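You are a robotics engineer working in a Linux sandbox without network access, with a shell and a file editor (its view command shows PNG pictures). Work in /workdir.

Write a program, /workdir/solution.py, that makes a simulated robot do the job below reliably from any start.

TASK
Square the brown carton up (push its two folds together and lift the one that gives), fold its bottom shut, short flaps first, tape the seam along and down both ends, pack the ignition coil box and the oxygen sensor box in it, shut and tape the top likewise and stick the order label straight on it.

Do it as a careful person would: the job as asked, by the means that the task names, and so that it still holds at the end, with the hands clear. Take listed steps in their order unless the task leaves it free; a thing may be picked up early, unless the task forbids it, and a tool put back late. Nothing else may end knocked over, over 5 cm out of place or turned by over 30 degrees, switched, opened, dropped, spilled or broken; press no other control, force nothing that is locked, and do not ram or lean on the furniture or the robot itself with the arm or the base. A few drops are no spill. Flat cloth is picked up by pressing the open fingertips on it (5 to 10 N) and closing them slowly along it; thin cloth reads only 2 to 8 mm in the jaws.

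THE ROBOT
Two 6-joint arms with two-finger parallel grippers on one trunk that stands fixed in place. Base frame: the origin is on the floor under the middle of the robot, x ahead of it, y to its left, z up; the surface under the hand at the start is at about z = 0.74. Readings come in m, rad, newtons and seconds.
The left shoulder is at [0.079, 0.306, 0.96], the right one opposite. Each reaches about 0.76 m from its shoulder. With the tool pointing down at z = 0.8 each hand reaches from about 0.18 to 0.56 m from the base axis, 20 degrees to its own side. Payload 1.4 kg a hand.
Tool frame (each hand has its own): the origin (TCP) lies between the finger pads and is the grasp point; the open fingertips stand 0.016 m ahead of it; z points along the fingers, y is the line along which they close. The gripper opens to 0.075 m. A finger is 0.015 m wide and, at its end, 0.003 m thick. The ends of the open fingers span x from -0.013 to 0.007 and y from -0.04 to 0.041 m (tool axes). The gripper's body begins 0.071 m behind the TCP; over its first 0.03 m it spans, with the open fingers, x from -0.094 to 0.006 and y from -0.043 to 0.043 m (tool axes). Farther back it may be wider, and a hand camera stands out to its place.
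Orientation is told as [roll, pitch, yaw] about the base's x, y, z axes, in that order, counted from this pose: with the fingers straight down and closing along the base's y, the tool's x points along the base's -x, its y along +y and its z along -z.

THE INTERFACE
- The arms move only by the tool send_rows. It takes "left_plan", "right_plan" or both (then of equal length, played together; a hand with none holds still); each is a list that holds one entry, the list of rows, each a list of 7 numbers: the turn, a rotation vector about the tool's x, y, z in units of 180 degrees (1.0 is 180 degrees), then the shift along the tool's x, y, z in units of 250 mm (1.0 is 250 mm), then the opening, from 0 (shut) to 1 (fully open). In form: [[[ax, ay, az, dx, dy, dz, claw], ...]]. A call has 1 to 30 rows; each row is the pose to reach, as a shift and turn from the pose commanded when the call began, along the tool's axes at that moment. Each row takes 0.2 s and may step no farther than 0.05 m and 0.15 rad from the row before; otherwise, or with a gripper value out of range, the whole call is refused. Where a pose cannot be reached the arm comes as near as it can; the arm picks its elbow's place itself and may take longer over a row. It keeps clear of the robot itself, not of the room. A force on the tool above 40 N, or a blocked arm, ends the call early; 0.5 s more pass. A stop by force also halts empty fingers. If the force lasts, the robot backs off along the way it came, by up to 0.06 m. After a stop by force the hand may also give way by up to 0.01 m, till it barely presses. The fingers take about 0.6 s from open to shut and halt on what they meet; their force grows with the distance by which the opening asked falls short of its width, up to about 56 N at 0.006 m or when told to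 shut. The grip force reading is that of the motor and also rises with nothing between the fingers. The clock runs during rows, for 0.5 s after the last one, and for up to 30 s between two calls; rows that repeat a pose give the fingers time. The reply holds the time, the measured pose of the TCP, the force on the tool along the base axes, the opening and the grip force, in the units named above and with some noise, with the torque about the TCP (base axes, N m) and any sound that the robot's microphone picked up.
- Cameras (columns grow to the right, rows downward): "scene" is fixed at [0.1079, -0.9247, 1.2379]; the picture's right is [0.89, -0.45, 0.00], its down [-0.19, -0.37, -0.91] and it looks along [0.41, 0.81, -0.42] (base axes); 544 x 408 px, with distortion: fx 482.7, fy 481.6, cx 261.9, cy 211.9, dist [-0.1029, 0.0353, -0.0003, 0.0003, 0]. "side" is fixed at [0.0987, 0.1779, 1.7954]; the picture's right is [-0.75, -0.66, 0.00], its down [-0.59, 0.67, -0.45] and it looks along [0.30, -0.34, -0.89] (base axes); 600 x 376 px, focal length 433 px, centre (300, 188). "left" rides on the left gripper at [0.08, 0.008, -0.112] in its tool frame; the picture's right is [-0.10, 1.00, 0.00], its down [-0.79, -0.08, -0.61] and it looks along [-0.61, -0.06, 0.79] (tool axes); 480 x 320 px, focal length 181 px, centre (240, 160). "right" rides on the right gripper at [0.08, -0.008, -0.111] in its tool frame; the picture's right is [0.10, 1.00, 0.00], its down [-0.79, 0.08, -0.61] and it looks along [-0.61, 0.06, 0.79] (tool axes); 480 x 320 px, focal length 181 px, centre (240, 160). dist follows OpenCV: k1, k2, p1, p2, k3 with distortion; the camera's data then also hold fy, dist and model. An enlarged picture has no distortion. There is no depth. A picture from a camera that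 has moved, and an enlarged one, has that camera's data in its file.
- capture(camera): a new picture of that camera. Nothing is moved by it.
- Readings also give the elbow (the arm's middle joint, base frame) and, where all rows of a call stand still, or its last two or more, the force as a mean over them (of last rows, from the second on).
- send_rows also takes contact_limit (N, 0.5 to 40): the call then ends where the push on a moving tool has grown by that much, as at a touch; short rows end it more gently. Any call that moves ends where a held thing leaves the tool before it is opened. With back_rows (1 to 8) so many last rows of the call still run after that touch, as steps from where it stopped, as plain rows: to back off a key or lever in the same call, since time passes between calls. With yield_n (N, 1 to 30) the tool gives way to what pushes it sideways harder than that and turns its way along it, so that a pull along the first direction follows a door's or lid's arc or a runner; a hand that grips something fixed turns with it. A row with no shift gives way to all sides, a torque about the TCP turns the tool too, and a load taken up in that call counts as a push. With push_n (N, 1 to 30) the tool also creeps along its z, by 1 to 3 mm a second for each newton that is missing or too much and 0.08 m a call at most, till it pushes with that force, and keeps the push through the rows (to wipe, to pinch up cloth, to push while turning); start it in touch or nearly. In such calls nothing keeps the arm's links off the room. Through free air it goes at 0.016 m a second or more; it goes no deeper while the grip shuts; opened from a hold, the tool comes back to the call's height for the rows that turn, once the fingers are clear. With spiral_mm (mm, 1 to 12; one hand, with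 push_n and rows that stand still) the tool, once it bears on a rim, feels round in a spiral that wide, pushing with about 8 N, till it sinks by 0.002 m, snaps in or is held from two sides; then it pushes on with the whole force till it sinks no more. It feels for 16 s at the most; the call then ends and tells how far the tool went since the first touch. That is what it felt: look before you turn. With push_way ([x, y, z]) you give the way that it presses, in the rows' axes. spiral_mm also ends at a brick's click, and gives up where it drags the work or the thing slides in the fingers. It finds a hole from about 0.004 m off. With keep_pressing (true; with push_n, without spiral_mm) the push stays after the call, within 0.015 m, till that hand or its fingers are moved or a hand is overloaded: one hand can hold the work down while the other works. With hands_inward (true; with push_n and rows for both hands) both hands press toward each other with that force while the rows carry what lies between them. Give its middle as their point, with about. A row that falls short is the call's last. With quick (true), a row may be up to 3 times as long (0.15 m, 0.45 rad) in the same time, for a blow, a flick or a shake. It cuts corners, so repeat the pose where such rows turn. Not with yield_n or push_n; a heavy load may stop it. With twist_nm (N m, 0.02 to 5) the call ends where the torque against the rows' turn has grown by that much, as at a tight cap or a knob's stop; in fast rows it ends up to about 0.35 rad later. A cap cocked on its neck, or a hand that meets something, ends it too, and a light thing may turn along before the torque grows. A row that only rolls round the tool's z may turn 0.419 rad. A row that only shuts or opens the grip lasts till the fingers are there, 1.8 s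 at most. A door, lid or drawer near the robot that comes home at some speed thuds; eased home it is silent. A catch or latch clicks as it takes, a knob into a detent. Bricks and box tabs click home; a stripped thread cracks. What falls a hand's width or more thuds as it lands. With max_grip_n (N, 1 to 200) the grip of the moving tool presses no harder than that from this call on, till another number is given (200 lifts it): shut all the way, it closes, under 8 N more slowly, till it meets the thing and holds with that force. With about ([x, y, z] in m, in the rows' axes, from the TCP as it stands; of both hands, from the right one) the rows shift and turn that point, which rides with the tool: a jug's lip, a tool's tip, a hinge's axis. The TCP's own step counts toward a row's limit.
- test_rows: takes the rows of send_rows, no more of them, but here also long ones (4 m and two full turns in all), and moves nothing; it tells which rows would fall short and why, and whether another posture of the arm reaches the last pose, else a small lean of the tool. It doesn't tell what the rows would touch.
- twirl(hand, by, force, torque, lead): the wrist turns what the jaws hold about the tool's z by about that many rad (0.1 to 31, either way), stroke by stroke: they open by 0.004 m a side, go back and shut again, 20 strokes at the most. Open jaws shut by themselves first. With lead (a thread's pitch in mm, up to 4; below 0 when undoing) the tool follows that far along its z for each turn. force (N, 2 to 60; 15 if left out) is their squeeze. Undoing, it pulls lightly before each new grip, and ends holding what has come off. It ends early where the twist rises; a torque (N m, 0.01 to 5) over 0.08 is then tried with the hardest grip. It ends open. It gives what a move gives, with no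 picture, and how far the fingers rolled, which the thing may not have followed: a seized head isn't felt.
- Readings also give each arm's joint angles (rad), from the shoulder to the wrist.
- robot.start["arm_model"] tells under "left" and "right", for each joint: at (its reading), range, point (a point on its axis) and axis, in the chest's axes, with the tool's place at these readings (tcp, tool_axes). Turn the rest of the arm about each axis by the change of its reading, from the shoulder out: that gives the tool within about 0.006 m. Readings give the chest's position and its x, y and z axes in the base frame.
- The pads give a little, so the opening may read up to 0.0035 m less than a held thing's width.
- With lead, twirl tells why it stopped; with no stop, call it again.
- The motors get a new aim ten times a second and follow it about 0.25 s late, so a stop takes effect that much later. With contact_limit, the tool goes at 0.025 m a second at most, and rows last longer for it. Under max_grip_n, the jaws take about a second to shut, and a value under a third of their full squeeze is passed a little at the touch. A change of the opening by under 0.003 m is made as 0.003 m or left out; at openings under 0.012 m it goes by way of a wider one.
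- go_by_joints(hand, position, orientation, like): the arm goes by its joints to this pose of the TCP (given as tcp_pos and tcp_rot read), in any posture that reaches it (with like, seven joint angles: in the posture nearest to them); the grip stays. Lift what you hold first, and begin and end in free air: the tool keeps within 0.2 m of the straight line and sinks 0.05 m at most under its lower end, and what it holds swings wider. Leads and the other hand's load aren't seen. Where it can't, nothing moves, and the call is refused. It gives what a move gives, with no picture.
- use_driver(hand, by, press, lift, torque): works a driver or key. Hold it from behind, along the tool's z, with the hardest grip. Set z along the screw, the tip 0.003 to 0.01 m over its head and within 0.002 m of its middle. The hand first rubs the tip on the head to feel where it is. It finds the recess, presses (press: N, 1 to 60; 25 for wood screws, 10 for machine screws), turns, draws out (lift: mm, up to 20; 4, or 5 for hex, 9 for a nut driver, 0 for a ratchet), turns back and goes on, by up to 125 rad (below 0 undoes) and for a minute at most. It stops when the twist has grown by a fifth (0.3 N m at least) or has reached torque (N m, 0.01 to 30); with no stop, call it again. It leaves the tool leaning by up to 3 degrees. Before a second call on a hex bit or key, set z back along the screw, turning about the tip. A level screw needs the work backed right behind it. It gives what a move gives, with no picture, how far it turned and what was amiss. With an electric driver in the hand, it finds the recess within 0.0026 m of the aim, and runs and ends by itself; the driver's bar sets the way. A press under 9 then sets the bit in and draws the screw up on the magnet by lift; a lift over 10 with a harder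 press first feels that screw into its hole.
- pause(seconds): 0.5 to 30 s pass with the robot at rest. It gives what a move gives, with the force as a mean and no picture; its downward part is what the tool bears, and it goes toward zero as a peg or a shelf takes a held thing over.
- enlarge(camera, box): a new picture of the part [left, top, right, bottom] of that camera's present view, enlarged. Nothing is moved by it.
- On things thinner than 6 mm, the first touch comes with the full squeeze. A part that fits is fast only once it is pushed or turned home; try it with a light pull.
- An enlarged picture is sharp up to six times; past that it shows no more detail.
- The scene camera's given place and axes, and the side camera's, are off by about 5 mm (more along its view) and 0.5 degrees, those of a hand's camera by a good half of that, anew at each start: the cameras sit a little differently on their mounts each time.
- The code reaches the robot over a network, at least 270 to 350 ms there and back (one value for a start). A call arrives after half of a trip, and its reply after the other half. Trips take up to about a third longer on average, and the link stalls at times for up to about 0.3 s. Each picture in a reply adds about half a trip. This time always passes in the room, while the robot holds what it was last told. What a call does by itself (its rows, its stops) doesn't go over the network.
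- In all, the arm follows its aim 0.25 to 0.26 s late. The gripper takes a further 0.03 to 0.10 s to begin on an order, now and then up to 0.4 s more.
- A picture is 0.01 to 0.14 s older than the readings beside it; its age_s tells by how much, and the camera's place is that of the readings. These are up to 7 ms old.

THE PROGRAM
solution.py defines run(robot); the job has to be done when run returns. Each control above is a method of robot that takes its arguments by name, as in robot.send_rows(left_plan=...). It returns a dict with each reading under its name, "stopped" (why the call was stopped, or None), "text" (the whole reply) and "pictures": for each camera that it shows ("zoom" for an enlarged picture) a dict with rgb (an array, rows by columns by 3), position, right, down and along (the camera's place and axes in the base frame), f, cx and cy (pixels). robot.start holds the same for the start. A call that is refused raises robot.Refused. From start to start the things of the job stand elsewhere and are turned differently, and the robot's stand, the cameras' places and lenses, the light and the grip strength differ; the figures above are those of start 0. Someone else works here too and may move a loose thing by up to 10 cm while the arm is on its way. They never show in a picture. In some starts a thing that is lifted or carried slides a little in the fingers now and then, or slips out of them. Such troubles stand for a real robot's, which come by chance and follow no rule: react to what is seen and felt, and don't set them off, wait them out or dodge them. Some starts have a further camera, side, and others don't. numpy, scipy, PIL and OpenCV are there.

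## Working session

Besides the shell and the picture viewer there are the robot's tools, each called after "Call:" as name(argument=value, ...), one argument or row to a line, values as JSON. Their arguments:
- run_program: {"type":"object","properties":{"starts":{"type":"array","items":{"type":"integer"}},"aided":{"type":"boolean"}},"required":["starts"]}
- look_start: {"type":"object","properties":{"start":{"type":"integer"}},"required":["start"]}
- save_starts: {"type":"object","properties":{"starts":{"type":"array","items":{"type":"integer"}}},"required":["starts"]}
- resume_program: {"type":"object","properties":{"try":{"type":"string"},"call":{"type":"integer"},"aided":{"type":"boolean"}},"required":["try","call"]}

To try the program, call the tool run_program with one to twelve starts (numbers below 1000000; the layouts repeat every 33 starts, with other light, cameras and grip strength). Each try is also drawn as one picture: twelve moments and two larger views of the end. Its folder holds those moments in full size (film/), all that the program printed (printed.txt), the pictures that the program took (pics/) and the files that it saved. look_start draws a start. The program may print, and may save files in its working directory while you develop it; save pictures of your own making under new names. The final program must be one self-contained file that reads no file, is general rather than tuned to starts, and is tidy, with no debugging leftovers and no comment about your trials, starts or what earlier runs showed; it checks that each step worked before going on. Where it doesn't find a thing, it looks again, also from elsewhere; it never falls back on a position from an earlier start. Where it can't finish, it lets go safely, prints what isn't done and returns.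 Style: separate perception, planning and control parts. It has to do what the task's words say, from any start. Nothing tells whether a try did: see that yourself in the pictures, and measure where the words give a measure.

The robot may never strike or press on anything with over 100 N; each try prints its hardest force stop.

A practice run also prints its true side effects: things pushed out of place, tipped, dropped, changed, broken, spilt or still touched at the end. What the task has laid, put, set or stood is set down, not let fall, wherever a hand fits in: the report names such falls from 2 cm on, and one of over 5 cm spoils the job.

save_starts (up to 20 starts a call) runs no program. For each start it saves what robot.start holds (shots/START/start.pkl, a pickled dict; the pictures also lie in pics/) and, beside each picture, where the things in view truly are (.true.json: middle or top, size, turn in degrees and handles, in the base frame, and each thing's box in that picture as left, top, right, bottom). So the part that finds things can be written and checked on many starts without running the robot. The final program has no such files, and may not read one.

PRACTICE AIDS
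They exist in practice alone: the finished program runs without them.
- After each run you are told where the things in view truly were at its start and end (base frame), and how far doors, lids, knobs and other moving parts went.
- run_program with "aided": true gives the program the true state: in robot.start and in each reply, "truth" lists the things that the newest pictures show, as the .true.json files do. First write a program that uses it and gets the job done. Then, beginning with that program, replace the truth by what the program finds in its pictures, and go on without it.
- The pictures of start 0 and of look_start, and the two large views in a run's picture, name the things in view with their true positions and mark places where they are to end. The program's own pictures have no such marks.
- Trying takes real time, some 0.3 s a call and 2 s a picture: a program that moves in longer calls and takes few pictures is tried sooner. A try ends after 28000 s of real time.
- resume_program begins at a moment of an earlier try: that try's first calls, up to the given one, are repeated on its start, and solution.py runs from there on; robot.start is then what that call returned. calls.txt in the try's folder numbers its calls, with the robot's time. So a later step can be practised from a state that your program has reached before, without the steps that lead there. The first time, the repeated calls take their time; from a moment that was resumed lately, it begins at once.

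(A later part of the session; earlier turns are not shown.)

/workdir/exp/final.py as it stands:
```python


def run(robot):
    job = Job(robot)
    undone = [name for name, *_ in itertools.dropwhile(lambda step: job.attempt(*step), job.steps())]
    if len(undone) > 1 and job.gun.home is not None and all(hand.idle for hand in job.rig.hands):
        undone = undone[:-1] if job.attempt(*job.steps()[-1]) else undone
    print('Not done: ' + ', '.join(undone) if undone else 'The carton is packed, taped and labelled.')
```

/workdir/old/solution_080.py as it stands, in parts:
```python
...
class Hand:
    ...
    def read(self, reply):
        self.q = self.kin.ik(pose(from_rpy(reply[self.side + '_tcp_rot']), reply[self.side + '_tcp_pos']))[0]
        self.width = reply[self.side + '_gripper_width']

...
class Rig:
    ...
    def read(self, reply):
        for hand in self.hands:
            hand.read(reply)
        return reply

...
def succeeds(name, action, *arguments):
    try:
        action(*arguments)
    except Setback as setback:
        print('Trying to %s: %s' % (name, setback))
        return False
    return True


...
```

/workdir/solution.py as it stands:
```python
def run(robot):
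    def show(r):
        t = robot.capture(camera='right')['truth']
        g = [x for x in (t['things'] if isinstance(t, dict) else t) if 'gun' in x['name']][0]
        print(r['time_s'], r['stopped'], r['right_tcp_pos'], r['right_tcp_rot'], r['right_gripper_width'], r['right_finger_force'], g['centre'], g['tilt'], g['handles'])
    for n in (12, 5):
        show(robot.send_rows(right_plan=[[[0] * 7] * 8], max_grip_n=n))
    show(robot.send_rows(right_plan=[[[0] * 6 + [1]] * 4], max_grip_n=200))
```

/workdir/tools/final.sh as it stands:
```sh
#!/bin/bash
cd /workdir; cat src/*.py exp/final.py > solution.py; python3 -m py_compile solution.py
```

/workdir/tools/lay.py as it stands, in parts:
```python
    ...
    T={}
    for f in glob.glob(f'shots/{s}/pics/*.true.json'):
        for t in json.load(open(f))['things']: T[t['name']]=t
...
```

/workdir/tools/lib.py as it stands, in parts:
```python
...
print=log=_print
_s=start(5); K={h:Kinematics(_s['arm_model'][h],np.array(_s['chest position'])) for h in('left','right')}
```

```bash
cd /workdir && export OMP_NUM_THREADS=1 && cat tools/lib.py; (time python3 tools/dry.py 5 28 30) 2>&1 | cut -c1-330 | tail -12; tools/final.sh; diff old/solution_080.py solution.py; python3 -m pyflakes solution.py 2>&1 | head
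cat > tools/verify.py <<'E'
"""verify.py RUNPREFIX [starts]: montage of tape, packing and label pictures -> view/v_N.jpg"""
import sys, glob, json, cv2, numpy as np, os
def load(d):
    out=[]
    for j in sorted(glob.glob(d+'/pics/*.json'), key=lambda f:int(os.path.basename(f).split('_')[0])):
        if j.endswith('.true.json'): continue
        m=json.load(open(j)); m['cam']=os.path.basename(j)[:-5].split('_')[1]; m['file']=j[:-5]+'.png'; out.append(m)
    return out
def proj(m,P):
    d=np.subtract(P,m['position']); z=d@m['along']; return np.array([m['cx']+m['f']*(d@m['right'])/z, m['cy']+m['f']*(d@m['down'])/z]), z
def crop(m,P,r,S=250):
    im=cv2.imread(m['file']); u,z=proj(m,P); h=m['f']*r/max(z,.05)
    M=np.array([[S/2/h,0,S/2-u[0]*S/2/h],[0,S/2/h,S/2-u[1]*S/2/h]]); return cv2.warpAffine(im,M,(S,S),flags=cv2.INTER_CUBIC)
def row(d):
    ms=load(d); blank=np.zeros((250,250,3),np.uint8)
    tc=[i for i,m in enumerate(ms) if m['cam']=='right' and m['along'][1]>.6 and m['position'][2]<1.08 and m['position'][1]<-.33 and m['position'][0]>.42 and m['along'][2]>-.75]
    ims=[]
    def pair(i,z):
        near=[k for k in range(max(0,i-3),min(len(ms),i+3)) if ms[k]['cam']=='left']
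        return [crop(ms[i],(.42,-.11,z),.19), crop(ms[near[-1]],(.42,-.11,z),.17) if near else blank]
    ims+=pair(tc[0],.9) if tc else [blank]*2
    def score(m):
        if m['cam'] not in('left','right'): return -1
        u,z=proj(m,(.42,-.21,.77))
        if z<.1 or not(0<u[0]<480 and 0<u[1]<320) or m['position'][2]<1.0 or np.hypot(m['position'][0]-.42,m['position'][1]+.21)>.2: return -1
        c=crop(m,(.42,-.21,.77),.1).astype(int); b=((c[...,0]>c[...,2]+25)&(c[...,0]>c[...,1]+8)).sum(); g=((c[...,1]>c[...,2]+12)&(c[...,1]>c[...,0]+8)).sum(); return min(b,g)
    mid=ms[tc[0]:tc[-1]] if len(tc)>1 else ms
    ims.append(crop(max(mid,key=score),(.42,-.21,.77),.2))
    ims+=pair(tc[-1],.82) if len(tc)>1 else [blank]*2
    lab=[m for m in ms[tc[-1] if tc else 0:] if m['cam']=='right' and np.hypot(m['position'][0]-.42,m['position'][1]+.15)<.2]
    ims.append(crop(lab[-1],(.42,-.105,.86),.15) if lab else blank)
    r=np.hstack(ims); t=open(d+'/printed.txt').read().strip().split('\n')[-1][:22]
    cv2.putText(r,d.split('start')[1]+' '+t,(4,16),0,.5,(0,0,0),3); cv2.putText(r,d.split('start')[1]+' '+t,(4,16),0,.5,(0,255,255),1); return r
ds=sorted(glob.glob('/workdir/runs/%s_start*'%sys.argv[1]))
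if len(sys.argv)>2: ds=[d for d in ds if d.split('start')[1] in sys.argv[2:]]
for k in range(0,len(ds),4): cv2.imwrite('/workdir/view/v_%d.jpg'%(k//4),np.vstack([row(d) for d in ds[k:k+4]]),[cv2.IMWRITE_JPEG_QUALITY,90])
for d in ds: print(d.split('/')[-1], '|', ' | '.join(l.replace('Trying to ','') for l in open(d+'/printed.txt').read().strip().split('\n')))
E
```

```text
import sys,time,os; sys.path.insert(0,'/workdir/tools')
from util import *
for _f in sorted(glob.glob('/workdir/src/*.py'))+['/workdir/exp/dev.py']: exec(compile(open(_f).read(),_f,'exec'))
print=log=_print
_s=start(5); K={h:Kinematics(_s['arm_model'][h],np.array(_s['chest position'])) for h in('left','right')}
5 0.415  273 calls 55 looks 984 s cpu 31 | 
28 0.445  255 calls 51 looks 954 s cpu 27 | 
30 0.415  DRAG-igni 263 calls 53 looks 955 s cpu 30 | 

real	1m28.329s
user	1m25.422s
sys	0m2.835s
1808c1808
<             self.put(hand, hand.load.frame)
---
>             self.put(hand, hand.load.frame, within=math.inf)
1877c1877,1878
<     def put(self, hand, place):
---
>     def put(self, hand, place, within=0.04):
>         """Sets the load down; one that has slid in the jaws meets the table early, and settles under a light grip."""
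1880c1881,1883
<         self.go(hand, above(hand, T, 0.004), above(hand, T, -0.002, bears=0), within=0.025)
---
>         self.go(hand, above(hand, T, 0.004), above(hand, T, -0.002, bears=0), within=within)
>         if gap(hand.pose, hand.aim.T)[0] > 0.015:
>             self.rig.grip(hand, 0, 8)
1990a1994,1995
>         if not near(self.gun.frame, places[0], 0.045, 27):
>             raise Setback('the tape gun lies off its place')
python3.13: No module named pyflakes
```

```bash
cd /workdir && cp solution.py old/solution_084.py && mkdir -p old/src_084 && cp src/*.py old/src_084/
```

```text
(no output)
```

Call:
run_program(
  starts=[325,358,300,301,303,304,306,307,309,312,314,330],
)

```text
start 325: the program ran to its end; ended at 1124 s after 411 calls; force stops 0; side effects: none; picture: runs/084_start325/film.png
truly, at the start (base frame, m): brown carton middle [0.479, -0.088, 0.742], turned -64.0 degrees; ignition coil box middle [0.386, 0.193, 0.762], turned -91.0 degrees; brown carton inside top [0.439, -0.107, 0.818], turned -64.0 degrees; oxygen sensor box middle [0.517, 0.222, 0.76], turned -10.0 degrees; order label middle [0.632, 0.299, 0.815], turned -103.0 degrees; brown carton left bottom flap middle [0.389, -0.098, 0.748], turned to 0.0 degrees (shut 90.0, open 0.0); brown carton front bottom flap middle [0.399, -0.127, 0.742], turned to 0.0 degrees (shut 90.0, open 0.0); brown carton left wall middle [0.466, -0.061, 0.748], turned to 2.0 degrees (shut 90.0, open 0.0); brown carton back bottom flap middle [0.465, -0.262, 0.751], turned to 0.0 degrees (shut 90.0, open 0.0); brown carton left top flap middle [0.542, -0.024, 0.748], turned to 0.0 degrees (shut 90.0, open 0.0); brown carton right bottom flap middle [0.481, -0.287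, 0.744], turned to -0.0 degrees (shut 90.0, open 0.0); brown carton back wall middle [0.545, -0.223, 0.751], turned to 178.0 degrees (shut 90.0, open 0.0); brown carton front top flap middle [0.559, -0.049, 0.742], turned to 0.0 degrees (shut 90.0, open 0.0); brown carton right wall middle [0.558, -0.25, 0.744], turned to 2.0 degrees (shut 90.0, open 0.0); brown carton back top flap middle [0.624, -0.184, 0.751], turned to 0.0 degrees (shut 90.0, open 0.0); label feeder middle [0.664, 0.292, 0.777], turned -103.0 degrees
truly, at the end (base frame, m): brown carton middle [0.49, -0.05, 0.792], turned -40.0 degrees; order label middle [0.413, -0.138, 0.845], turned -130.0 degrees; brown carton back top flap middle [0.417, -0.139, 0.843], turned to 90.2 degrees (shut 90.0, open 0.0); brown carton left top flap middle [0.389, -0.065, 0.839], turned to 89.9 degrees (shut 90.0, open 0.0); brown carton back wall middle [0.393, -0.169, 0.792], turned to 90.9 degrees (shut 90.0, open 0.0); brown carton right top flap middle [0.494, -0.154, 0.839], turned to 89.9 degrees (shut 90.0, open 0.0); brown carton front top flap middle [0.466, -0.079, 0.843], turned to 90.2 degrees (shut 90.0, open 0.0); brown carton left wall middle [0.36, -0.041, 0.792], turned to 89.1 degrees (shut 90.0, open 0.0); brown carton right wall middle [0.523, -0.178, 0.792], turned to 89.1 degrees (shut 90.0, open 0.0)
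truly, parts that move: brown carton left bottom flap turns from 90 (shut) to 0 (open) degrees: 0 at the start, 0 to 135.5 on the way, 89.7 at the end; brown carton front bottom flap turns from 90 (shut) to 0 (open) degrees: 0 at the start, -0.5 to 90.3 on the way, 90 at the end; brown carton left wall turns from 90 (shut) to 0 (open) degrees: 2 at the start, 2 to 135 on the way, 89.1 at the end; brown carton back bottom flap turns from 90 (shut) to 0 (open) degrees: 0 at the start, -10.6 to 90.3 on the way, 90 at the end; brown carton left top flap turns from 90 (shut) to 0 (open) degrees: 0 at the start, 0 to 127 on the way, 89.9 at the end; brown carton right bottom flap turns from 90 (shut) to 0 (open) degrees: -0 at the start, -0.2 to 136.3 on the way, 89.7 at the end; brown carton back wall turns from 90 (shut) to 0 (open) degrees: 178 at the start, 45 to 178 on the way, 90.9 at the end; brown carton front top flap turns from 90 (shut) to 0 (open) degrees: 0 at the start, -11 to 90.3 on the way, 90.2 at the end
The carton is packed, taped and labelled.

start 358: the program ran to its end; ended at 1145 s after 419 calls; force stops 0; side effects: none; picture: runs/084_start358/film.png
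truly, at the start (base frame, m): brown carton middle [0.479, -0.088, 0.742], turned -64.0 degrees; ignition coil box middle [0.386, 0.193, 0.762], turned -91.0 degrees; brown carton inside top [0.439, -0.107, 0.818], turned -64.0 degrees; oxygen sensor box middle [0.517, 0.222, 0.76], turned -10.0 degrees; order label middle [0.632, 0.299, 0.815], turned -103.0 degrees; brown carton left bottom flap middle [0.389, -0.098, 0.748], turned to 0.0 degrees (shut 90.0, open 0.0); brown carton front bottom flap middle [0.399, -0.127, 0.742], turned to 0.0 degrees (shut 90.0, open 0.0); brown carton left wall middle [0.466, -0.061, 0.748], turned to 2.0 degrees (shut 90.0, open 0.0); brown carton left top flap middle [0.542, -0.024, 0.748], turned to 0.0 degrees (shut 90.0, open 0.0); brown carton back bottom flap middle [0.465, -0.262, 0.751], turned to 0.0 degrees (shut 90.0, open 0.0); brown carton front top flap middle [0.559, -0.049, 0.742], turned to 0.0 degrees (shut 90.0, open 0.0); brown carton right bottom flap middle [0.481, -0.287, 0.744], turned to -0.0 degrees (shut 90.0, open 0.0); brown carton back wall middle [0.545, -0.223, 0.751], turned to 178.0 degrees (shut 90.0, open 0.0); brown carton right wall middle [0.558, -0.25, 0.744], turned to 2.0 degrees (shut 90.0, open 0.0); brown carton back top flap middle [0.624, -0.184, 0.751], turned to 0.0 degrees (shut 90.0, open 0.0)
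truly, at the end (base frame, m): brown carton middle [0.49, -0.058, 0.792], turned -40.0 degrees; order label middle [0.414, -0.15, 0.845], turned -130.0 degrees; brown carton back top flap middle [0.417, -0.148, 0.843], turned to 90.2 degrees (shut 90.0, open 0.0); brown carton back wall middle [0.393, -0.177, 0.792], turned to 91.1 degrees (shut 90.0, open 0.0); brown carton left top flap middle [0.389, -0.072, 0.839], turned to 89.9 degrees (shut 90.0, open 0.0); brown carton right top flap middle [0.493, -0.162, 0.839], turned to 89.9 degrees (shut 90.0, open 0.0); brown carton front top flap middle [0.465, -0.087, 0.843], turned to 90.2 degrees (shut 90.0, open 0.0); brown carton left wall middle [0.36, -0.048, 0.792], turned to 88.9 degrees (shut 90.0, open 0.0); brown carton right wall middle [0.523, -0.186, 0.792], turned to 88.9 degrees (shut 90.0, open 0.0); brown carton back bottom flap middle [0.417, -0.148, 0.742], turned to 90.0 degrees (shut 90.0, open 0.0)
truly, parts that move: brown carton left bottom flap turns from 90 (shut) to 0 (open) degrees: 0 at the start, 0 to 134.5 on the way, 89.7 at the end; brown carton front bottom flap turns from 90 (shut) to 0 (open) degrees: 0 at the start, -0.4 to 90.3 on the way, 90 at the end; brown carton left wall turns from 90 (shut) to 0 (open) degrees: 2 at the start, 2 to 135 on the way, 88.9 at the end; brown carton left top flap turns from 90 (shut) to 0 (open) degrees: 0 at the start, 0 to 127.1 on the way, 89.9 at the end; brown carton back bottom flap turns from 90 (shut) to 0 (open) degrees: 0 at the start, -11.7 to 90.3 on the way, 90 at the end; brown carton front top flap turns from 90 (shut) to 0 (open) degrees: 0 at the start, -11.5 to 90.3 on the way, 90.2 at the end; brown carton right bottom flap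 turns from 90 (shut) to 0 (open) degrees: -0 at the start, -0.1 to 135.2 on the way, 89.7 at the end; brown carton back wall turns from 90 (shut) to 0 (open) degrees: 178 at the start, 45 to 178 on the way, 91.1 at the end
The carton is packed, taped and labelled.

start 300: the program ran to its end; ended at 1133 s after 431 calls; force stops 0; side effects: none; picture: runs/084_start300/film.png
truly, at the start (base frame, m): ignition coil box middle [0.389, 0.324, 0.762], turned 121.0 degrees; brown carton inside top [0.468, 0.01, 0.818], turned -96.0 degrees; oxygen sensor box middle [0.353, 0.149, 0.76], turned 93.0 degrees; order label middle [0.514, 0.231, 0.815], turned -89.0 degrees; brown carton back bottom flap middle [0.409, -0.135, 0.751], turned to 0.0 degrees (shut 90.0, open 0.0); brown carton front bottom flap middle [0.424, 0.014, 0.742], turned to 0.0 degrees (shut 90.0, open 0.0); brown carton right bottom flap middle [0.41, -0.165, 0.744], turned to -0.0 degrees (shut 90.0, open 0.0); brown carton left bottom flap middle [0.431, 0.044, 0.748], turned to 0.0 degrees (shut 90.0, open 0.0); label feeder middle [0.547, 0.232, 0.777], turned -89.0 degrees; brown carton back wall middle [0.497, -0.144, 0.751], turned to 178.0 degrees (shut 90.0, open 0.0); brown carton right wall middle [0.495, -0.174, 0.744], turned to 2.0 degrees (shut 90.0, open 0.0); brown carton left wall middle [0.515, 0.035, 0.748], turned to 2.0 degrees (shut 90.0, open 0.0); brown carton back top flap middle [0.586, -0.153, 0.751], turned to 0.0 degrees (shut 90.0, open 0.0); brown carton right top flap middle [0.579, -0.182, 0.744], turned to -0.0 degrees (shut 90.0, open 0.0); brown carton front top flap middle [0.601, -0.003, 0.742], turned to 0.0 degrees (shut 90.0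, open 0.0); brown carton left top flap middle [0.6, 0.027, 0.748], turned to 0.0 degrees (shut 90.0, open 0.0)
truly, at the end (base frame, m): brown carton middle [0.466, -0.048, 0.792], turned -40.0 degrees; order label middle [0.389, -0.135, 0.845], turned -130.0 degrees; brown carton back top flap middle [0.394, -0.138, 0.843], turned to 90.2 degrees (shut 90.0, open 0.0); brown carton back wall middle [0.37, -0.167, 0.792], turned to 90.9 degrees (shut 90.0, open 0.0); brown carton right top flap middle [0.47, -0.152, 0.839], turned to 89.9 degrees (shut 90.0, open 0.0); brown carton left top flap middle [0.366, -0.063, 0.839], turned to 89.9 degrees (shut 90.0, open 0.0); brown carton front top flap middle [0.442, -0.077, 0.843], turned to 90.2 degrees (shut 90.0, open 0.0); brown carton right wall middle [0.5, -0.176, 0.792], turned to 89.1 degrees (shut 90.0, open 0.0); brown carton left wall middle [0.336, -0.039, 0.792], turned to 89.1 degrees (shut 90.0, open 0.0); label feeder middle [0.547, 0.232, 0.777], turned -89.0 degrees; red tape gun middle [0.541, -0.535, 0.769], turned 8.0 degrees
truly, parts that move: brown carton back bottom flap turns from 90 (shut) to 0 (open) degrees: 0 at the start, -11.7 to 90.3 on the way, 90 at the end; brown carton front bottom flap turns from 90 (shut) to 0 (open) degrees: 0 at the start, 0 to 90.3 on the way, 90 at the end; brown carton right bottom flap turns from 90 (shut) to 0 (open) degrees: -0 at the start, -0 to 135.8 on the way, 89.7 at the end; brown carton left bottom flap turns from 90 (shut) to 0 (open) degrees: 0 at the start, 0 to 134.9 on the way, 89.7 at the end; brown carton back wall turns from 90 (shut) to 0 (open) degrees: 178 at the start, 45 to 178 on the way, 90.9 at the end; brown carton right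 wall turns from 90 (shut) to 0 (open) degrees: 2 at the start, 2 to 135 on the way, 89.1 at the end; brown carton left wall turns from 90 (shut) to 0 (open) degrees: 2 at the start, 2 to 135 on the way, 89.1 at the end; brown carton back top flap turns from 90 (shut) to 0 (open) degrees: 0 at the start, 0 to 90.3 on the way, 90.2 at the end
The carton is packed, taped and labelled.

start 301: the program ran to its end; ended at 1157 s after 425 calls; force stops 0; side effects: none; picture: runs/084_start301/film.png
truly, at the start (base frame, m): brown carton middle [0.407, 0.028, 0.742], turned -101.0 degrees; ignition coil box middle [0.364, 0.204, 0.762], turned -164.0 degrees; brown carton inside top [0.363, 0.036, 0.818], turned -101.0 degrees; oxygen sensor box middle [0.566, 0.155, 0.76], turned 10.0 degrees; order label middle [0.607, 0.27, 0.815], turned -64.0 degrees; brown carton back bottom flap middle [0.291, -0.102, 0.751], turned to 0.0 degrees (shut 90.0, open 0.0); brown carton front bottom flap middle [0.32, 0.045, 0.742], turned to 0.0 degrees (shut 90.0, open 0.0); brown carton back wall middle [0.378, -0.119, 0.751], turned to 178.0 degrees (shut 90.0, open 0.0); brown carton left bottom flap middle [0.33, 0.074, 0.748], turned to 0.0 degrees (shut 90.0, open 0.0); brown carton left wall middle [0.413, 0.057, 0.748], turned to 2.0 degrees (shut 90.0, open 0.0); brown carton back top flap middle [0.465, -0.136, 0.751], turned to 0.0 degrees (shut 90.0, open 0.0); brown carton front top flap middle [0.494, 0.011, 0.742], turned to 0.0 degrees (shut 90.0, open 0.0); brown carton left top flap middle [0.496, 0.041, 0.748], turned to 0.0 degrees (shut 90.0, open 0.0); label feeder middle [0.637, 0.284, 0.777], turned -64.0 degrees
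truly, at the end (base frame, m): brown carton middle [0.464, -0.049, 0.792], turned -40.0 degrees; order label middle [0.394, -0.138, 0.845], turned -129.0 degrees; brown carton back top flap middle [0.392, -0.139, 0.843], turned to 90.3 degrees (shut 90.0, open 0.0); brown carton back wall middle [0.367, -0.168, 0.792], turned to 90.8 degrees (shut 90.0, open 0.0); brown carton right top flap middle [0.468, -0.153, 0.839], turned to 89.9 degrees (shut 90.0, open 0.0); brown carton left top flap middle [0.363, -0.064, 0.839], turned to 89.9 degrees (shut 90.0, open 0.0); brown carton front top flap middle [0.44, -0.078, 0.843], turned to 90.2 degrees (shut 90.0, open 0.0); brown carton right wall middle [0.498, -0.177, 0.792], turned to 89.2 degrees (shut 90.0, open 0.0); brown carton left wall middle [0.334, -0.04, 0.792], turned to 89.2 degrees (shut 90.0, open 0.0); red tape gun middle [0.534, -0.375, 0.769], turned 14.0 degrees
truly, parts that move: brown carton back bottom flap turns from 90 (shut) to 0 (open) degrees: 0 at the start, -11.6 to 90.3 on the way, 90 at the end; brown carton front bottom flap turns from 90 (shut) to 0 (open) degrees: 0 at the start, 0 to 90.3 on the way, 90 at the end; brown carton back wall turns from 90 (shut) to 0 (open) degrees: 178 at the start, 45 to 178 on the way, 90.8 at the end; brown carton left bottom flap turns from 90 (shut) to 0 (open) degrees: 0 at the start, 0 to 135.1 on the way, 89.7 at the end; brown carton left wall turns from 90 (shut) to 0 (open) degrees: 2 at the start, 2 to 135 on the way, 89.2 at the end; brown carton back top flap turns from 90 (shut) to 0 (open) degrees: 0 at the start, -0.4 to 90.3 on the way, 90.3 at the end; brown carton front top flap turns from 90 (shut) to 0 (open) degrees: 0 at the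 start, -11.3 to 90.3 on the way, 90.2 at the end; brown carton left top flap turns from 90 (shut) to 0 (open) degrees: 0 at the start, 0 to 127.1 on the way, 89.9 at the end
The carton is packed, taped and labelled.

start 303: the program ran to its end; ended at 1161 s after 428 calls; force stops 0; side effects: none; picture: runs/084_start303/film.png
truly, at the start (base frame, m): brown carton middle [0.459, 0.011, 0.742], turned -81.0 degrees; ignition coil box middle [0.447, 0.216, 0.762], turned 29.0 degrees; brown carton inside top [0.415, 0.004, 0.818], turned -81.0 degrees; oxygen sensor box middle [0.653, 0.096, 0.76], turned -155.0 degrees; order label middle [0.618, 0.226, 0.815], turned -94.0 degrees; brown carton front bottom flap middle [0.371, -0.003, 0.742], turned to 0.0 degrees (shut 90.0, open 0.0); brown carton left bottom flap middle [0.37, 0.027, 0.748], turned to 0.0 degrees (shut 90.0, open 0.0); brown carton back bottom flap middle [0.395, -0.151, 0.751], turned to 0.0 degrees (shut 90.0, open 0.0); brown carton left wall middle [0.454, 0.04, 0.748], turned to 2.0 degrees (shut 90.0, open 0.0); brown carton back wall middle [0.483, -0.137, 0.751], turned to 178.0 degrees (shut 90.0, open 0.0); brown carton left top flap middle [0.538, 0.054, 0.748], turned to 0.0 degrees (shut 90.0, open 0.0); brown carton front top flap middle [0.546, 0.025, 0.742], turned to 0.0 degrees (shut 90.0, open 0.0); brown carton back top flap middle [0.57, -0.123, 0.751], turned to 0.0 degrees (shut 90.0, open 0.0); label feeder middle [0.651, 0.224, 0.777], turned -94.0 degrees
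truly, at the end (base frame, m): brown carton middle [0.467, -0.058, 0.792], turned -40.0 degrees; order label middle [0.388, -0.146, 0.845], turned -130.0 degrees; brown carton back top flap middle [0.394, -0.148, 0.843], turned to 90.2 degrees (shut 90.0, open 0.0); brown carton back wall middle [0.369, -0.177, 0.792], turned to 90.8 degrees (shut 90.0, open 0.0); brown carton right top flap middle [0.47, -0.162, 0.839], turned to 89.9 degrees (shut 90.0, open 0.0); brown carton left top flap middle [0.366, -0.073, 0.839], turned to 89.9 degrees (shut 90.0, open 0.0); brown carton front top flap middle [0.442, -0.087, 0.843], turned to 90.2 degrees (shut 90.0, open 0.0); brown carton right wall middle [0.5, -0.187, 0.792], turned to 89.2 degrees (shut 90.0, open 0.0); brown carton left wall middle [0.337, -0.048, 0.792], turned to 89.2 degrees (shut 90.0, open 0.0); red tape gun middle [0.504, -0.462, 0.769], turned -18.0 degrees
truly, parts that move: brown carton front bottom flap turns from 90 (shut) to 0 (open) degrees: 0 at the start, -0.3 to 90.3 on the way, 90 at the end; brown carton left bottom flap turns from 90 (shut) to 0 (open) degrees: 0 at the start, 0 to 135.5 on the way, 89.7 at the end; brown carton back bottom flap turns from 90 (shut) to 0 (open) degrees: 0 at the start, -9.9 to 90.3 on the way, 90 at the end; brown carton left wall turns from 90 (shut) to 0 (open) degrees: 2 at the start, 2 to 135 on the way, 89.2 at the end; brown carton back wall turns from 90 (shut) to 0 (open) degrees: 178 at the start, 45 to 178 on the way, 90.8 at the end; brown carton left top flap turns from 90 (shut) to 0 (open) degrees: 0 at the start, 0 to 127.4 on the way, 89.9 at the end; brown carton front top flap turns from 90 (shut) to 0 (open) degrees: 0 at the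 start, -11.1 to 90.3 on the way, 90.2 at the end; brown carton back top flap turns from 90 (shut) to 0 (open) degrees: 0 at the start, -0.2 to 90.3 on the way, 90.2 at the end
The carton is packed, taped and labelled.

start 304: the program ran to its end; ended at 1143 s after 444 calls; force stops 0; side effects: none; picture: runs/084_start304/film.png
truly, at the start (base frame, m): brown carton middle [0.464, -0.257, 0.742], turned -148.0 degrees; ignition coil box middle [0.326, 0.003, 0.762], turned 90.0 degrees; brown carton inside top [0.44, -0.219, 0.818], turned -148.0 degrees; oxygen sensor box middle [0.446, -0.021, 0.76], turned -178.0 degrees; order label middle [0.527, 0.134, 0.815], turned -93.0 degrees; brown carton back bottom flap middle [0.29, -0.261, 0.751], turned to 0.0 degrees (shut 90.0, open 0.0); brown carton right bottom flap middle [0.267, -0.281, 0.744], turned to -0.0 degrees (shut 90.0, open 0.0); brown carton back wall middle [0.337, -0.337, 0.751], turned to 178.0 degrees (shut 90.0, open 0.0); brown carton front bottom flap middle [0.417, -0.182, 0.742], turned to 0.0 degrees (shut 90.0, open 0.0); brown carton left bottom flap middle [0.444, -0.169, 0.748], turned to 0.0 degrees (shut 90.0, open 0.0); brown carton left wall middle [0.49, -0.241, 0.748], turned to 2.0 degrees (shut 90.0, open 0.0); brown carton back top flap middle [0.385, -0.412, 0.751], turned to 0.0 degrees (shut 90.0, open 0.0); label feeder middle [0.56, 0.132, 0.777], turned -93.0 degrees; brown carton front top flap middle [0.511, -0.332, 0.742], turned to 0.0 degrees (shut 90.0, open 0.0); brown carton left top flap middle [0.535, -0.313, 0.748], turned to 0.0 degrees (shut 90.0, open 0.0)
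truly, at the end (base frame, m): brown carton middle [0.468, -0.062, 0.792], turned -40.0 degrees; order label middle [0.394, -0.148, 0.845], turned -130.0 degrees; brown carton back top flap middle [0.395, -0.151, 0.843], turned to 90.2 degrees (shut 90.0, open 0.0); brown carton back wall middle [0.37, -0.181, 0.792], turned to 90.7 degrees (shut 90.0, open 0.0); brown carton right top flap middle [0.471, -0.165, 0.839], turned to 89.9 degrees (shut 90.0, open 0.0); brown carton left top flap middle [0.367, -0.077, 0.839], turned to 89.9 degrees (shut 90.0, open 0.0); brown carton front top flap middle [0.443, -0.091, 0.843], turned to 90.2 degrees (shut 90.0, open 0.0); brown carton right wall middle [0.501, -0.19, 0.792], turned to 89.3 degrees (shut 90.0, open 0.0); brown carton left wall middle [0.337, -0.053, 0.792], turned to 89.3 degrees (shut 90.0, open 0.0); brown carton front bottom flap middle [0.443, -0.091, 0.742], turned to 90.0 degrees (shut 90.0, open 0.0); label feeder middle [0.56, 0.132, 0.777], turned -93.0 degrees; leaflet middle [0.721, -0.353, 0.873], turned -104.0 degrees
truly, parts that move: brown carton back bottom flap turns from 90 (shut) to 0 (open) degrees: 0 at the start, -10.8 to 90.3 on the way, 90 at the end; brown carton right bottom flap turns from 90 (shut) to 0 (open) degrees: -0 at the start, -0 to 131.8 on the way, 89.7 at the end; brown carton back wall turns from 90 (shut) to 0 (open) degrees: 178 at the start, 45 to 178 on the way, 90.7 at the end; brown carton front bottom flap turns from 90 (shut) to 0 (open) degrees: 0 at the start, 0 to 90.3 on the way, 90 at the end; brown carton left bottom flap turns from 90 (shut) to 0 (open) degrees: 0 at the start, 0 to 134.5 on the way, 89.7 at the end; brown carton left wall turns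 from 90 (shut) to 0 (open) degrees: 2 at the start, 2 to 135 on the way, 89.3 at the end; brown carton back top flap turns from 90 (shut) to 0 (open) degrees: 0 at the start, 0 to 90.3 on the way, 90.2 at the end; brown carton front top flap turns from 90 (shut) to 0 (open) degrees: 0 at the start, -10.7 to 90.3 on the way, 90.2 at the end
The carton is packed, taped and labelled.

start 306: the program ran to its end; ended at 1163 s after 438 calls; force stops 0; side effects: none; picture: runs/084_start306/film.png
truly, at the start (base frame, m): brown carton middle [0.462, -0.289, 0.742], turned -115.0 degrees; ignition coil box middle [0.348, 0.017, 0.762], turned 74.0 degrees; brown carton inside top [0.421, -0.271, 0.818], turned -115.0 degrees; oxygen sensor box middle [0.471, 0.015, 0.76], turned 106.0 degrees; order label middle [0.607, 0.011, 0.815], turned -60.0 degrees; brown carton back bottom flap middle [0.318, -0.388, 0.751], turned to 0.0 degrees (shut 90.0, open 0.0); brown carton front bottom flap middle [0.381, -0.252, 0.742], turned to 0.0 degrees (shut 90.0, open 0.0); brown carton left bottom flap middle [0.397, -0.226, 0.748], turned to 0.0 degrees (shut 90.0, open 0.0); brown carton right bottom flap middle [0.309, -0.417, 0.744], turned to -0.0 degrees (shut 90.0, open 0.0); brown carton back wall middle [0.399, -0.426, 0.751], turned to 178.0 degrees (shut 90.0, open 0.0); brown carton left wall middle [0.474, -0.262, 0.748], turned to 2.0 degrees (shut 90.0, open 0.0); brown carton right wall middle [0.386, -0.453, 0.744], turned to 2.0 degrees (shut 90.0, open 0.0); brown carton left top flap middle [0.551, -0.297, 0.748], turned to 0.0 degrees (shut 90.0, open 0.0); brown carton back top flap middle [0.48, -0.463, 0.751], turned to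 0.0 degrees (shut 90.0, open 0.0); brown carton front top flap middle [0.542, -0.326, 0.742], turned to 0.0 degrees (shut 90.0, open 0.0)
truly, at the end (base frame, m): brown carton middle [0.471, -0.055, 0.792], turned -40.0 degrees; order label middle [0.404, -0.144, 0.845], turned -126.0 degrees; brown carton back top flap middle [0.398, -0.144, 0.843], turned to 90.3 degrees (shut 90.0, open 0.0); brown carton back wall middle [0.373, -0.173, 0.792], turned to 90.6 degrees (shut 90.0, open 0.0); brown carton right top flap middle [0.474, -0.159, 0.839], turned to 90.0 degrees (shut 90.0, open 0.0); brown carton left top flap middle [0.37, -0.07, 0.839], turned to 90.0 degrees (shut 90.0, open 0.0); brown carton front top flap middle [0.446, -0.084, 0.843], turned to 90.2 degrees (shut 90.0, open 0.0); brown carton right wall middle [0.504, -0.183, 0.792], turned to 89.4 degrees (shut 90.0, open 0.0); brown carton left wall middle [0.34, -0.045, 0.792], turned to 89.4 degrees (shut 90.0, open 0.0); label feeder middle [0.636, 0.028, 0.777], turned -60.0 degrees; red tape gun middle [0.493, -0.578, 0.769], turned -13.0 degrees
truly, parts that move: brown carton back bottom flap turns from 90 (shut) to 0 (open) degrees: 0 at the start, -10.7 to 90.3 on the way, 90 at the end; brown carton front bottom flap turns from 90 (shut) to 0 (open) degrees: 0 at the start, 0 to 90.3 on the way, 90 at the end; brown carton left bottom flap turns from 90 (shut) to 0 (open) degrees: 0 at the start, 0 to 135.9 on the way, 89.7 at the end; brown carton right bottom flap turns from 90 (shut) to 0 (open) degrees: -0 at the start, -0 to 131.4 on the way, 89.7 at the end; brown carton back wall turns from 90 (shut) to 0 (open) degrees: 178 at the start, 45 to 178 on the way, 90.6 at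 the end; brown carton left wall turns from 90 (shut) to 0 (open) degrees: 2 at the start, 2 to 135 on the way, 89.4 at the end; brown carton right wall turns from 90 (shut) to 0 (open) degrees: 2 at the start, 2 to 135 on the way, 89.4 at the end; brown carton left top flap turns from 90 (shut) to 0 (open) degrees: 0 at the start, -0.7 to 127.1 on the way, 90 at the end
The carton is packed, taped and labelled.

start 307: the program ran to its end; ended at 1155 s after 436 calls; force stops 0; side effects: none; picture: runs/084_start307/film.png
truly, at the start (base frame, m): brown carton middle [0.362, -0.159, 0.742], turned -91.0 degrees; ignition coil box middle [0.342, 0.225, 0.762], turned -71.0 degrees; brown carton inside top [0.317, -0.158, 0.818], turned -91.0 degrees; oxygen sensor box middle [0.366, 0.058, 0.76], turned 12.0 degrees; order label middle [0.48, 0.223, 0.815], turned -80.0 degrees; brown carton left bottom flap middle [0.278, -0.127, 0.748], turned to 0.0 degrees (shut 90.0, open 0.0); brown carton left wall middle [0.363, -0.129, 0.748], turned to 2.0 degrees (shut 90.0, open 0.0); brown carton front bottom flap middle [0.273, -0.157, 0.742], turned to 0.0 degrees (shut 90.0, open 0.0); brown carton left top flap middle [0.447, -0.131, 0.748], turned to 0.0 degrees (shut 90.0, open 0.0); brown carton front top flap middle [0.451, -0.161, 0.742], turned to 0.0 degrees (shut 90.0, open 0.0); label feeder middle [0.513, 0.229, 0.777], turned -80.0 degrees; brown carton back bottom flap middle [0.27, -0.307, 0.751], turned to 0.0 degrees (shut 90.0, open 0.0); brown carton back wall middle [0.359, -0.309, 0.751], turned to 178.0 degrees (shut 90.0, open 0.0); brown carton back top flap middle [0.447, -0.311, 0.751], turned to 0.0 degrees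 (shut 90.0, open 0.0); leaflet middle [0.684, -0.228, 0.873], turned -74.0 degrees
truly, at the end (base frame, m): brown carton middle [0.466, -0.051, 0.792], turned -40.0 degrees; order label middle [0.388, -0.141, 0.845], turned -130.0 degrees; brown carton back top flap middle [0.393, -0.141, 0.843], turned to 90.2 degrees (shut 90.0, open 0.0); brown carton back wall middle [0.369, -0.171, 0.792], turned to 90.6 degrees (shut 90.0, open 0.0); brown carton right top flap middle [0.47, -0.155, 0.839], turned to 89.9 degrees (shut 90.0, open 0.0); brown carton left top flap middle [0.365, -0.067, 0.839], turned to 89.9 degrees (shut 90.0, open 0.0); brown carton front top flap middle [0.441, -0.081, 0.843], turned to 90.2 degrees (shut 90.0, open 0.0); brown carton right wall middle [0.499, -0.179, 0.792], turned to 89.4 degrees (shut 90.0, open 0.0); brown carton left wall middle [0.335, -0.043, 0.792], turned to 89.4 degrees (shut 90.0, open 0.0); label feeder middle [0.513, 0.229, 0.777], turned -80.0 degrees; red tape gun middle [0.436, -0.579, 0.769], turned 7.0 degrees; leaflet middle [0.695, -0.226, 0.873], turned -77.0 degrees
truly, parts that move: brown carton left bottom flap turns from 90 (shut) to 0 (open) degrees: 0 at the start, 0 to 134.4 on the way, 89.7 at the end; brown carton left wall turns from 90 (shut) to 0 (open) degrees: 2 at the start, 2 to 135 on the way, 89.4 at the end; brown carton front bottom flap turns from 90 (shut) to 0 (open) degrees: 0 at the start, -0.4 to 90.3 on the way, 90 at the end; brown carton left top flap turns from 90 (shut) to 0 (open) degrees: 0 at the start, 0 to 127 on the way, 89.9 at the end; brown carton front top flap turns from 90 (shut) to 0 (open) degrees: 0 at the start, -10.9 to 90.3 on the way, 90.2 at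 the end; brown carton back bottom flap turns from 90 (shut) to 0 (open) degrees: 0 at the start, -10.2 to 90.3 on the way, 90 at the end; brown carton back wall turns from 90 (shut) to 0 (open) degrees: 178 at the start, 45 to 178 on the way, 90.6 at the end; brown carton back top flap turns from 90 (shut) to 0 (open) degrees: 0 at the start, -1.3 to 90.3 on the way, 90.2 at the end
The carton is packed, taped and labelled.

start 309: the program ran to its end; ended at 1163 s after 432 calls; force stops 0; side effects: none; picture: runs/084_start309/film.png
truly, at the start (base frame, m): brown carton middle [0.387, -0.095, 0.742], turned -59.0 degrees; ignition coil box middle [0.308, 0.173, 0.762], turned -70.0 degrees; brown carton inside top [0.349, -0.119, 0.818], turned -59.0 degrees; oxygen sensor box middle [0.479, 0.096, 0.76], turned 153.0 degrees; order label middle [0.441, 0.274, 0.815], turned -61.0 degrees; brown carton left bottom flap middle [0.299, -0.114, 0.748], turned to 0.0 degrees (shut 90.0, open 0.0); brown carton front bottom flap middle [0.311, -0.142, 0.742], turned to 0.0 degrees (shut 90.0, open 0.0); brown carton left wall middle [0.372, -0.07, 0.748], turned to 2.0 degrees (shut 90.0, open 0.0); brown carton left top flap middle [0.444, -0.026, 0.748], turned to 0.0 degrees (shut 90.0, open 0.0); label feeder middle [0.47, 0.29, 0.777], turned -61.0 degrees; brown carton front top flap middle [0.463, -0.049, 0.742], turned to 0.0 degrees (shut 90.0, open 0.0); brown carton back bottom flap middle [0.389, -0.27, 0.751], turned to 0.0 degrees (shut 90.0, open 0.0); brown carton back wall middle [0.465, -0.224, 0.751], turned to 178.0 degrees (shut 90.0, open 0.0); brown carton right bottom flap middle [0.408, -0.293, 0.744], turned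 to -0.0 degrees (shut 90.0, open 0.0); brown carton right wall middle [0.481, -0.249, 0.744], turned to 2.0 degrees (shut 90.0, open 0.0); brown carton back top flap middle [0.541, -0.177, 0.751], turned to 0.0 degrees (shut 90.0, open 0.0)
truly, at the end (base frame, m): brown carton middle [0.466, -0.052, 0.792], turned -40.0 degrees; order label middle [0.389, -0.141, 0.845], turned -130.0 degrees; brown carton back top flap middle [0.393, -0.142, 0.843], turned to 90.2 degrees (shut 90.0, open 0.0); brown carton back wall middle [0.368, -0.171, 0.792], turned to 90.6 degrees (shut 90.0, open 0.0); brown carton right top flap middle [0.47, -0.156, 0.839], turned to 89.9 degrees (shut 90.0, open 0.0); brown carton left top flap middle [0.365, -0.067, 0.839], turned to 89.9 degrees (shut 90.0, open 0.0); brown carton front top flap middle [0.442, -0.082, 0.843], turned to 90.2 degrees (shut 90.0, open 0.0); brown carton right wall middle [0.499, -0.181, 0.792], turned to 89.4 degrees (shut 90.0, open 0.0); brown carton back bottom flap middle [0.393, -0.142, 0.742], turned to 90.0 degrees (shut 90.0, open 0.0); brown carton left wall middle [0.336, -0.043, 0.792], turned to 89.4 degrees (shut 90.0, open 0.0); label feeder middle [0.47, 0.29, 0.777], turned -61.0 degrees; red tape gun middle [0.58, -0.451, 0.769], turned 6.0 degrees
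truly, parts that move: brown carton left bottom flap turns from 90 (shut) to 0 (open) degrees: 0 at the start, 0 to 135.1 on the way, 89.7 at the end; brown carton front bottom flap turns from 90 (shut) to 0 (open) degrees: 0 at the start, -0.4 to 90.3 on the way, 90 at the end; brown carton left wall turns from 90 (shut) to 0 (open) degrees: 2 at the start, 2 to 135 on the way, 89.4 at the end; brown carton left top flap turns from 90 (shut) to 0 (open) degrees: 0 at the start, 0 to 127.1 on the way, 89.9 at the end; brown carton front top flap turns from 90 (shut) to 0 (open) degrees: 0 at the start, -11.4 to 90.3 on the way, 90.2 at the end; brown carton back bottom flap turns from 90 (shut) to 0 (open) degrees: 0 at the start, -11.2 to 90.3 on the way, 90 at the end; brown carton back wall turns from 90 (shut) to 0 (open) degrees: 178 at the start, 45 to 178 on the way, 90.6 at the end; brown carton right bottom flap turns from 90 (shut) to 0 (open) degrees: -0 at the start, -0.1 to 136.2 on the way, 89.7 at the end
The carton is packed, taped and labelled.

start 312: the program ran to its end; ended at 1223 s after 450 calls; force stops 0; side effects: none; picture: runs/084_start312/film.png
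truly, at the start (base frame, m): brown carton middle [0.492, -0.12, 0.742], turned -96.0 degrees; ignition coil box middle [0.289, 0.035, 0.762], turned -91.0 degrees; brown carton inside top [0.448, -0.116, 0.818], turned -96.0 degrees; oxygen sensor box middle [0.422, 0.164, 0.76], turned -53.0 degrees; order label middle [0.624, 0.151, 0.815], turned -68.0 degrees; brown carton front bottom flap middle [0.404, -0.111, 0.742], turned to 0.0 degrees (shut 90.0, open 0.0); brown carton left bottom flap middle [0.411, -0.082, 0.748], turned to 0.0 degrees (shut 90.0, open 0.0); brown carton back bottom flap middle [0.389, -0.261, 0.751], turned to 0.0 degrees (shut 90.0, open 0.0); brown carton left wall middle [0.495, -0.09, 0.748], turned to 2.0 degrees (shut 90.0, open 0.0); brown carton right bottom flap middle [0.39, -0.291, 0.744], turned to -0.0 degrees (shut 90.0, open 0.0); brown carton back wall middle [0.478, -0.269, 0.751], turned to 178.0 degrees (shut 90.0, open 0.0); brown carton left top flap middle [0.58, -0.098, 0.748], turned to 0.0 degrees (shut 90.0, open 0.0); brown carton front top flap middle [0.581, -0.129, 0.742], turned to 0.0 degrees (shut 90.0, open 0.0); brown carton back top flap middle [0.566, -0.278, 0.751], turned to 0.0 degrees (shut 90.0, open 0.0); label feeder middle [0.654, 0.163, 0.777], turned -68.0 degrees
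truly, at the end (base frame, m): brown carton middle [0.461, -0.059, 0.792], turned -40.0 degrees; order label middle [0.381, -0.146, 0.845], turned -131.0 degrees; brown carton back top flap middle [0.387, -0.148, 0.843], turned to 90.2 degrees (shut 90.0, open 0.0); brown carton right top flap middle [0.464, -0.163, 0.839], turned to 89.9 degrees (shut 90.0, open 0.0); brown carton back wall middle [0.363, -0.178, 0.792], turned to 90.6 degrees (shut 90.0, open 0.0); brown carton left top flap middle [0.359, -0.074, 0.839], turned to 89.9 degrees (shut 90.0, open 0.0); brown carton front top flap middle [0.436, -0.088, 0.843], turned to 90.2 degrees (shut 90.0, open 0.0); brown carton right wall middle [0.493, -0.187, 0.792], turned to 89.4 degrees (shut 90.0, open 0.0); brown carton left wall middle [0.33, -0.05, 0.792], turned to 89.4 degrees (shut 90.0, open 0.0); red tape gun middle [0.528, -0.581, 0.769], turned 5.0 degrees; label feeder middle [0.654, 0.163, 0.777], turned -68.0 degrees
truly, parts that move: brown carton front bottom flap turns from 90 (shut) to 0 (open) degrees: 0 at the start, 0 to 90.3 on the way, 90 at the end; brown carton left bottom flap turns from 90 (shut) to 0 (open) degrees: 0 at the start, 0 to 135 on the way, 89.7 at the end; brown carton back bottom flap turns from 90 (shut) to 0 (open) degrees: 0 at the start, -11.1 to 90.3 on the way, 90 at the end; brown carton left wall turns from 90 (shut) to 0 (open) degrees: 2 at the start, 2 to 135 on the way, 89.4 at the end; brown carton right bottom flap turns from 90 (shut) to 0 (open) degrees: -0 at the start, -0 to 134.7 on the way, 89.7 at the end; brown carton back wall turns from 90 (shut) to 0 (open) degrees: 178 at the start, 45 to 178 on the way, 90.6 at the end; brown carton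 left top flap turns from 90 (shut) to 0 (open) degrees: 0 at the start, 0 to 127.2 on the way, 89.9 at the end; brown carton front top flap turns from 90 (shut) to 0 (open) degrees: 0 at the start, -11.8 to 90.3 on the way, 90.2 at the end
Trying to pack the first box: the oxygen sensor box has moved
The carton is packed, taped and labelled.

start 314: the program ran to its end; ended at 1187 s after 435 calls; force stops 0; side effects: none; picture: runs/084_start314/film.png
truly, at the start (base frame, m): brown carton middle [0.494, -0.172, 0.742], turned -70.0 degrees; ignition coil box middle [0.502, 0.119, 0.762], turned -113.0 degrees; brown carton inside top [0.452, -0.187, 0.818], turned -70.0 degrees; oxygen sensor box middle [0.668, -0.002, 0.76], turned -137.0 degrees; order label middle [0.657, 0.19, 0.815], turned -111.0 degrees; brown carton left bottom flap middle [0.404, -0.172, 0.748], turned to 0.0 degrees (shut 90.0, open 0.0); brown carton front bottom flap middle [0.411, -0.202, 0.742], turned to 0.0 degrees (shut 90.0, open 0.0); brown carton left wall middle [0.484, -0.143, 0.748], turned to 2.0 degrees (shut 90.0, open 0.0); brown carton back bottom flap middle [0.462, -0.343, 0.751], turned to 0.0 degrees (shut 90.0, open 0.0); brown carton right bottom flap middle [0.476, -0.37, 0.744], turned to -0.0 degrees (shut 90.0, open 0.0); brown carton left top flap middle [0.564, -0.114, 0.748], turned to 0.0 degrees (shut 90.0, open 0.0); brown carton back wall middle [0.546, -0.312, 0.751], turned to 178.0 degrees (shut 90.0, open 0.0); brown carton front top flap middle [0.578, -0.141, 0.742], turned to 0.0 degrees (shut 90.0, open 0.0)
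truly, at the end (base frame, m): brown carton middle [0.485, -0.051, 0.792], turned -40.0 degrees; order label middle [0.406, -0.143, 0.845], turned -129.0 degrees; brown carton back top flap middle [0.412, -0.141, 0.843], turned to 90.2 degrees (shut 90.0, open 0.0); brown carton back wall middle [0.388, -0.17, 0.792], turned to 91.0 degrees (shut 90.0, open 0.0); brown carton right top flap middle [0.489, -0.155, 0.839], turned to 89.9 degrees (shut 90.0, open 0.0); brown carton left top flap middle [0.384, -0.066, 0.839], turned to 89.9 degrees (shut 90.0, open 0.0); brown carton front top flap middle [0.46, -0.08, 0.843], turned to 90.2 degrees (shut 90.0, open 0.0); brown carton right wall middle [0.518, -0.179, 0.792], turned to 89.0 degrees (shut 90.0, open 0.0); brown carton left wall middle [0.355, -0.042, 0.792], turned to 89.0 degrees (shut 90.0, open 0.0); brown carton back bottom flap middle [0.412, -0.141, 0.742], turned to 90.0 degrees (shut 90.0, open 0.0)
truly, parts that move: brown carton left bottom flap turns from 90 (shut) to 0 (open) degrees: 0 at the start, 0 to 134.9 on the way, 89.7 at the end; brown carton front bottom flap turns from 90 (shut) to 0 (open) degrees: 0 at the start, 0 to 90.3 on the way, 90 at the end; brown carton left wall turns from 90 (shut) to 0 (open) degrees: 2 at the start, 2 to 135 on the way, 89 at the end; brown carton back bottom flap turns from 90 (shut) to 0 (open) degrees: 0 at the start, -11 to 90.3 on the way, 90 at the end; brown carton right bottom flap turns from 90 (shut) to 0 (open) degrees: -0 at the start, -0.1 to 136.2 on the way, 89.7 at the end; brown carton left top flap turns from 90 (shut) to 0 (open) degrees: 0 at the start, 0 to 127.1 on the way, 89.9 at the end; brown carton back wall turns from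 90 (shut) to 0 (open) degrees: 178 at the start, 45 to 178 on the way, 91 at the end; brown carton front top flap turns from 90 (shut) to 0 (open) degrees: 0 at the start, -10.6 to 90.3 on the way, 90.2 at the end
The carton is packed, taped and labelled.

start 330: the program ran to its end; ended at 1192 s after 457 calls; force stops 0; side effects: none; picture: runs/084_start330/film.png
truly, at the start (base frame, m): ignition coil box middle [0.303, 0.005, 0.762], turned -84.0 degrees; brown carton inside top [0.355, -0.275, 0.818], turned -51.0 degrees; oxygen sensor box middle [0.483, 0.004, 0.76], turned -116.0 degrees; order label middle [0.647, 0.011, 0.815], turned -74.0 degrees; brown carton left bottom flap middle [0.305, -0.277, 0.748], turned to 0.0 degrees (shut 90.0, open 0.0); brown carton front bottom flap middle [0.321, -0.303, 0.742], turned to 0.0 degrees (shut 90.0, open 0.0); brown carton left wall middle [0.371, -0.224, 0.748], turned to 2.0 degrees (shut 90.0, open 0.0); brown carton back bottom flap middle [0.415, -0.42, 0.751], turned to 0.0 degrees (shut 90.0, open 0.0); brown carton right bottom flap middle [0.437, -0.441, 0.744], turned to -0.0 degrees (shut 90.0, open 0.0); brown carton back wall middle [0.484, -0.364, 0.751], turned to 178.0 degrees (shut 90.0, open 0.0); brown carton left top flap middle [0.437, -0.171, 0.748], turned to 0.0 degrees (shut 90.0, open 0.0); brown carton front top flap middle [0.459, -0.191, 0.742], turned to 0.0 degrees (shut 90.0, open 0.0); brown carton back top flap middle [0.553, -0.308, 0.751], turned to 0.0 degrees (shut 90.0, open 0.0); scrap tray middle [0.605, 0.637, 0.755], turned -89.0 degrees
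truly, at the end (base frame, m): brown carton middle [0.466, -0.054, 0.792], turned -40.0 degrees; order label middle [0.39, -0.14, 0.845], turned -129.0 degrees; brown carton back top flap middle [0.393, -0.143, 0.843], turned to 90.2 degrees (shut 90.0, open 0.0); brown carton back wall middle [0.368, -0.172, 0.792], turned to 90.7 degrees (shut 90.0, open 0.0); brown carton right top flap middle [0.469, -0.158, 0.839], turned to 89.9 degrees (shut 90.0, open 0.0); brown carton left top flap middle [0.365, -0.068, 0.839], turned to 89.9 degrees (shut 90.0, open 0.0); brown carton front top flap middle [0.442, -0.083, 0.843], turned to 90.2 degrees (shut 90.0, open 0.0); brown carton right wall middle [0.498, -0.182, 0.792], turned to 89.3 degrees (shut 90.0, open 0.0); brown carton left wall middle [0.336, -0.043, 0.792], turned to 89.3 degrees (shut 90.0, open 0.0)
truly, parts that move: brown carton left bottom flap turns from 90 (shut) to 0 (open) degrees: 0 at the start, 0 to 133.1 on the way, 89.7 at the end; brown carton front bottom flap turns from 90 (shut) to 0 (open) degrees: 0 at the start, 0 to 90.3 on the way, 90 at the end; brown carton left wall turns from 90 (shut) to 0 (open) degrees: 2 at the start, 2 to 135 on the way, 89.3 at the end; brown carton back bottom flap turns from 90 (shut) to 0 (open) degrees: 0 at the start, -11.1 to 90.3 on the way, 90 at the end; brown carton right bottom flap turns from 90 (shut) to 0 (open) degrees: -0 at the start, -0.1 to 136.1 on the way, 89.7 at the end; brown carton back wall turns from 90 (shut) to 0 (open) degrees: 178 at the start, 45 to 178 on the way, 90.7 at the end; brown carton left top flap turns from 90 (shut) to 0 (open) degrees: 0 at the start, 0 to 127.2 on the way, 89.9 at the end; brown carton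 front top flap turns from 90 (shut) to 0 (open) degrees: 0 at the start, -11.6 to 90.3 on the way, 90.2 at the end
The carton is packed, taped and labelled.
```

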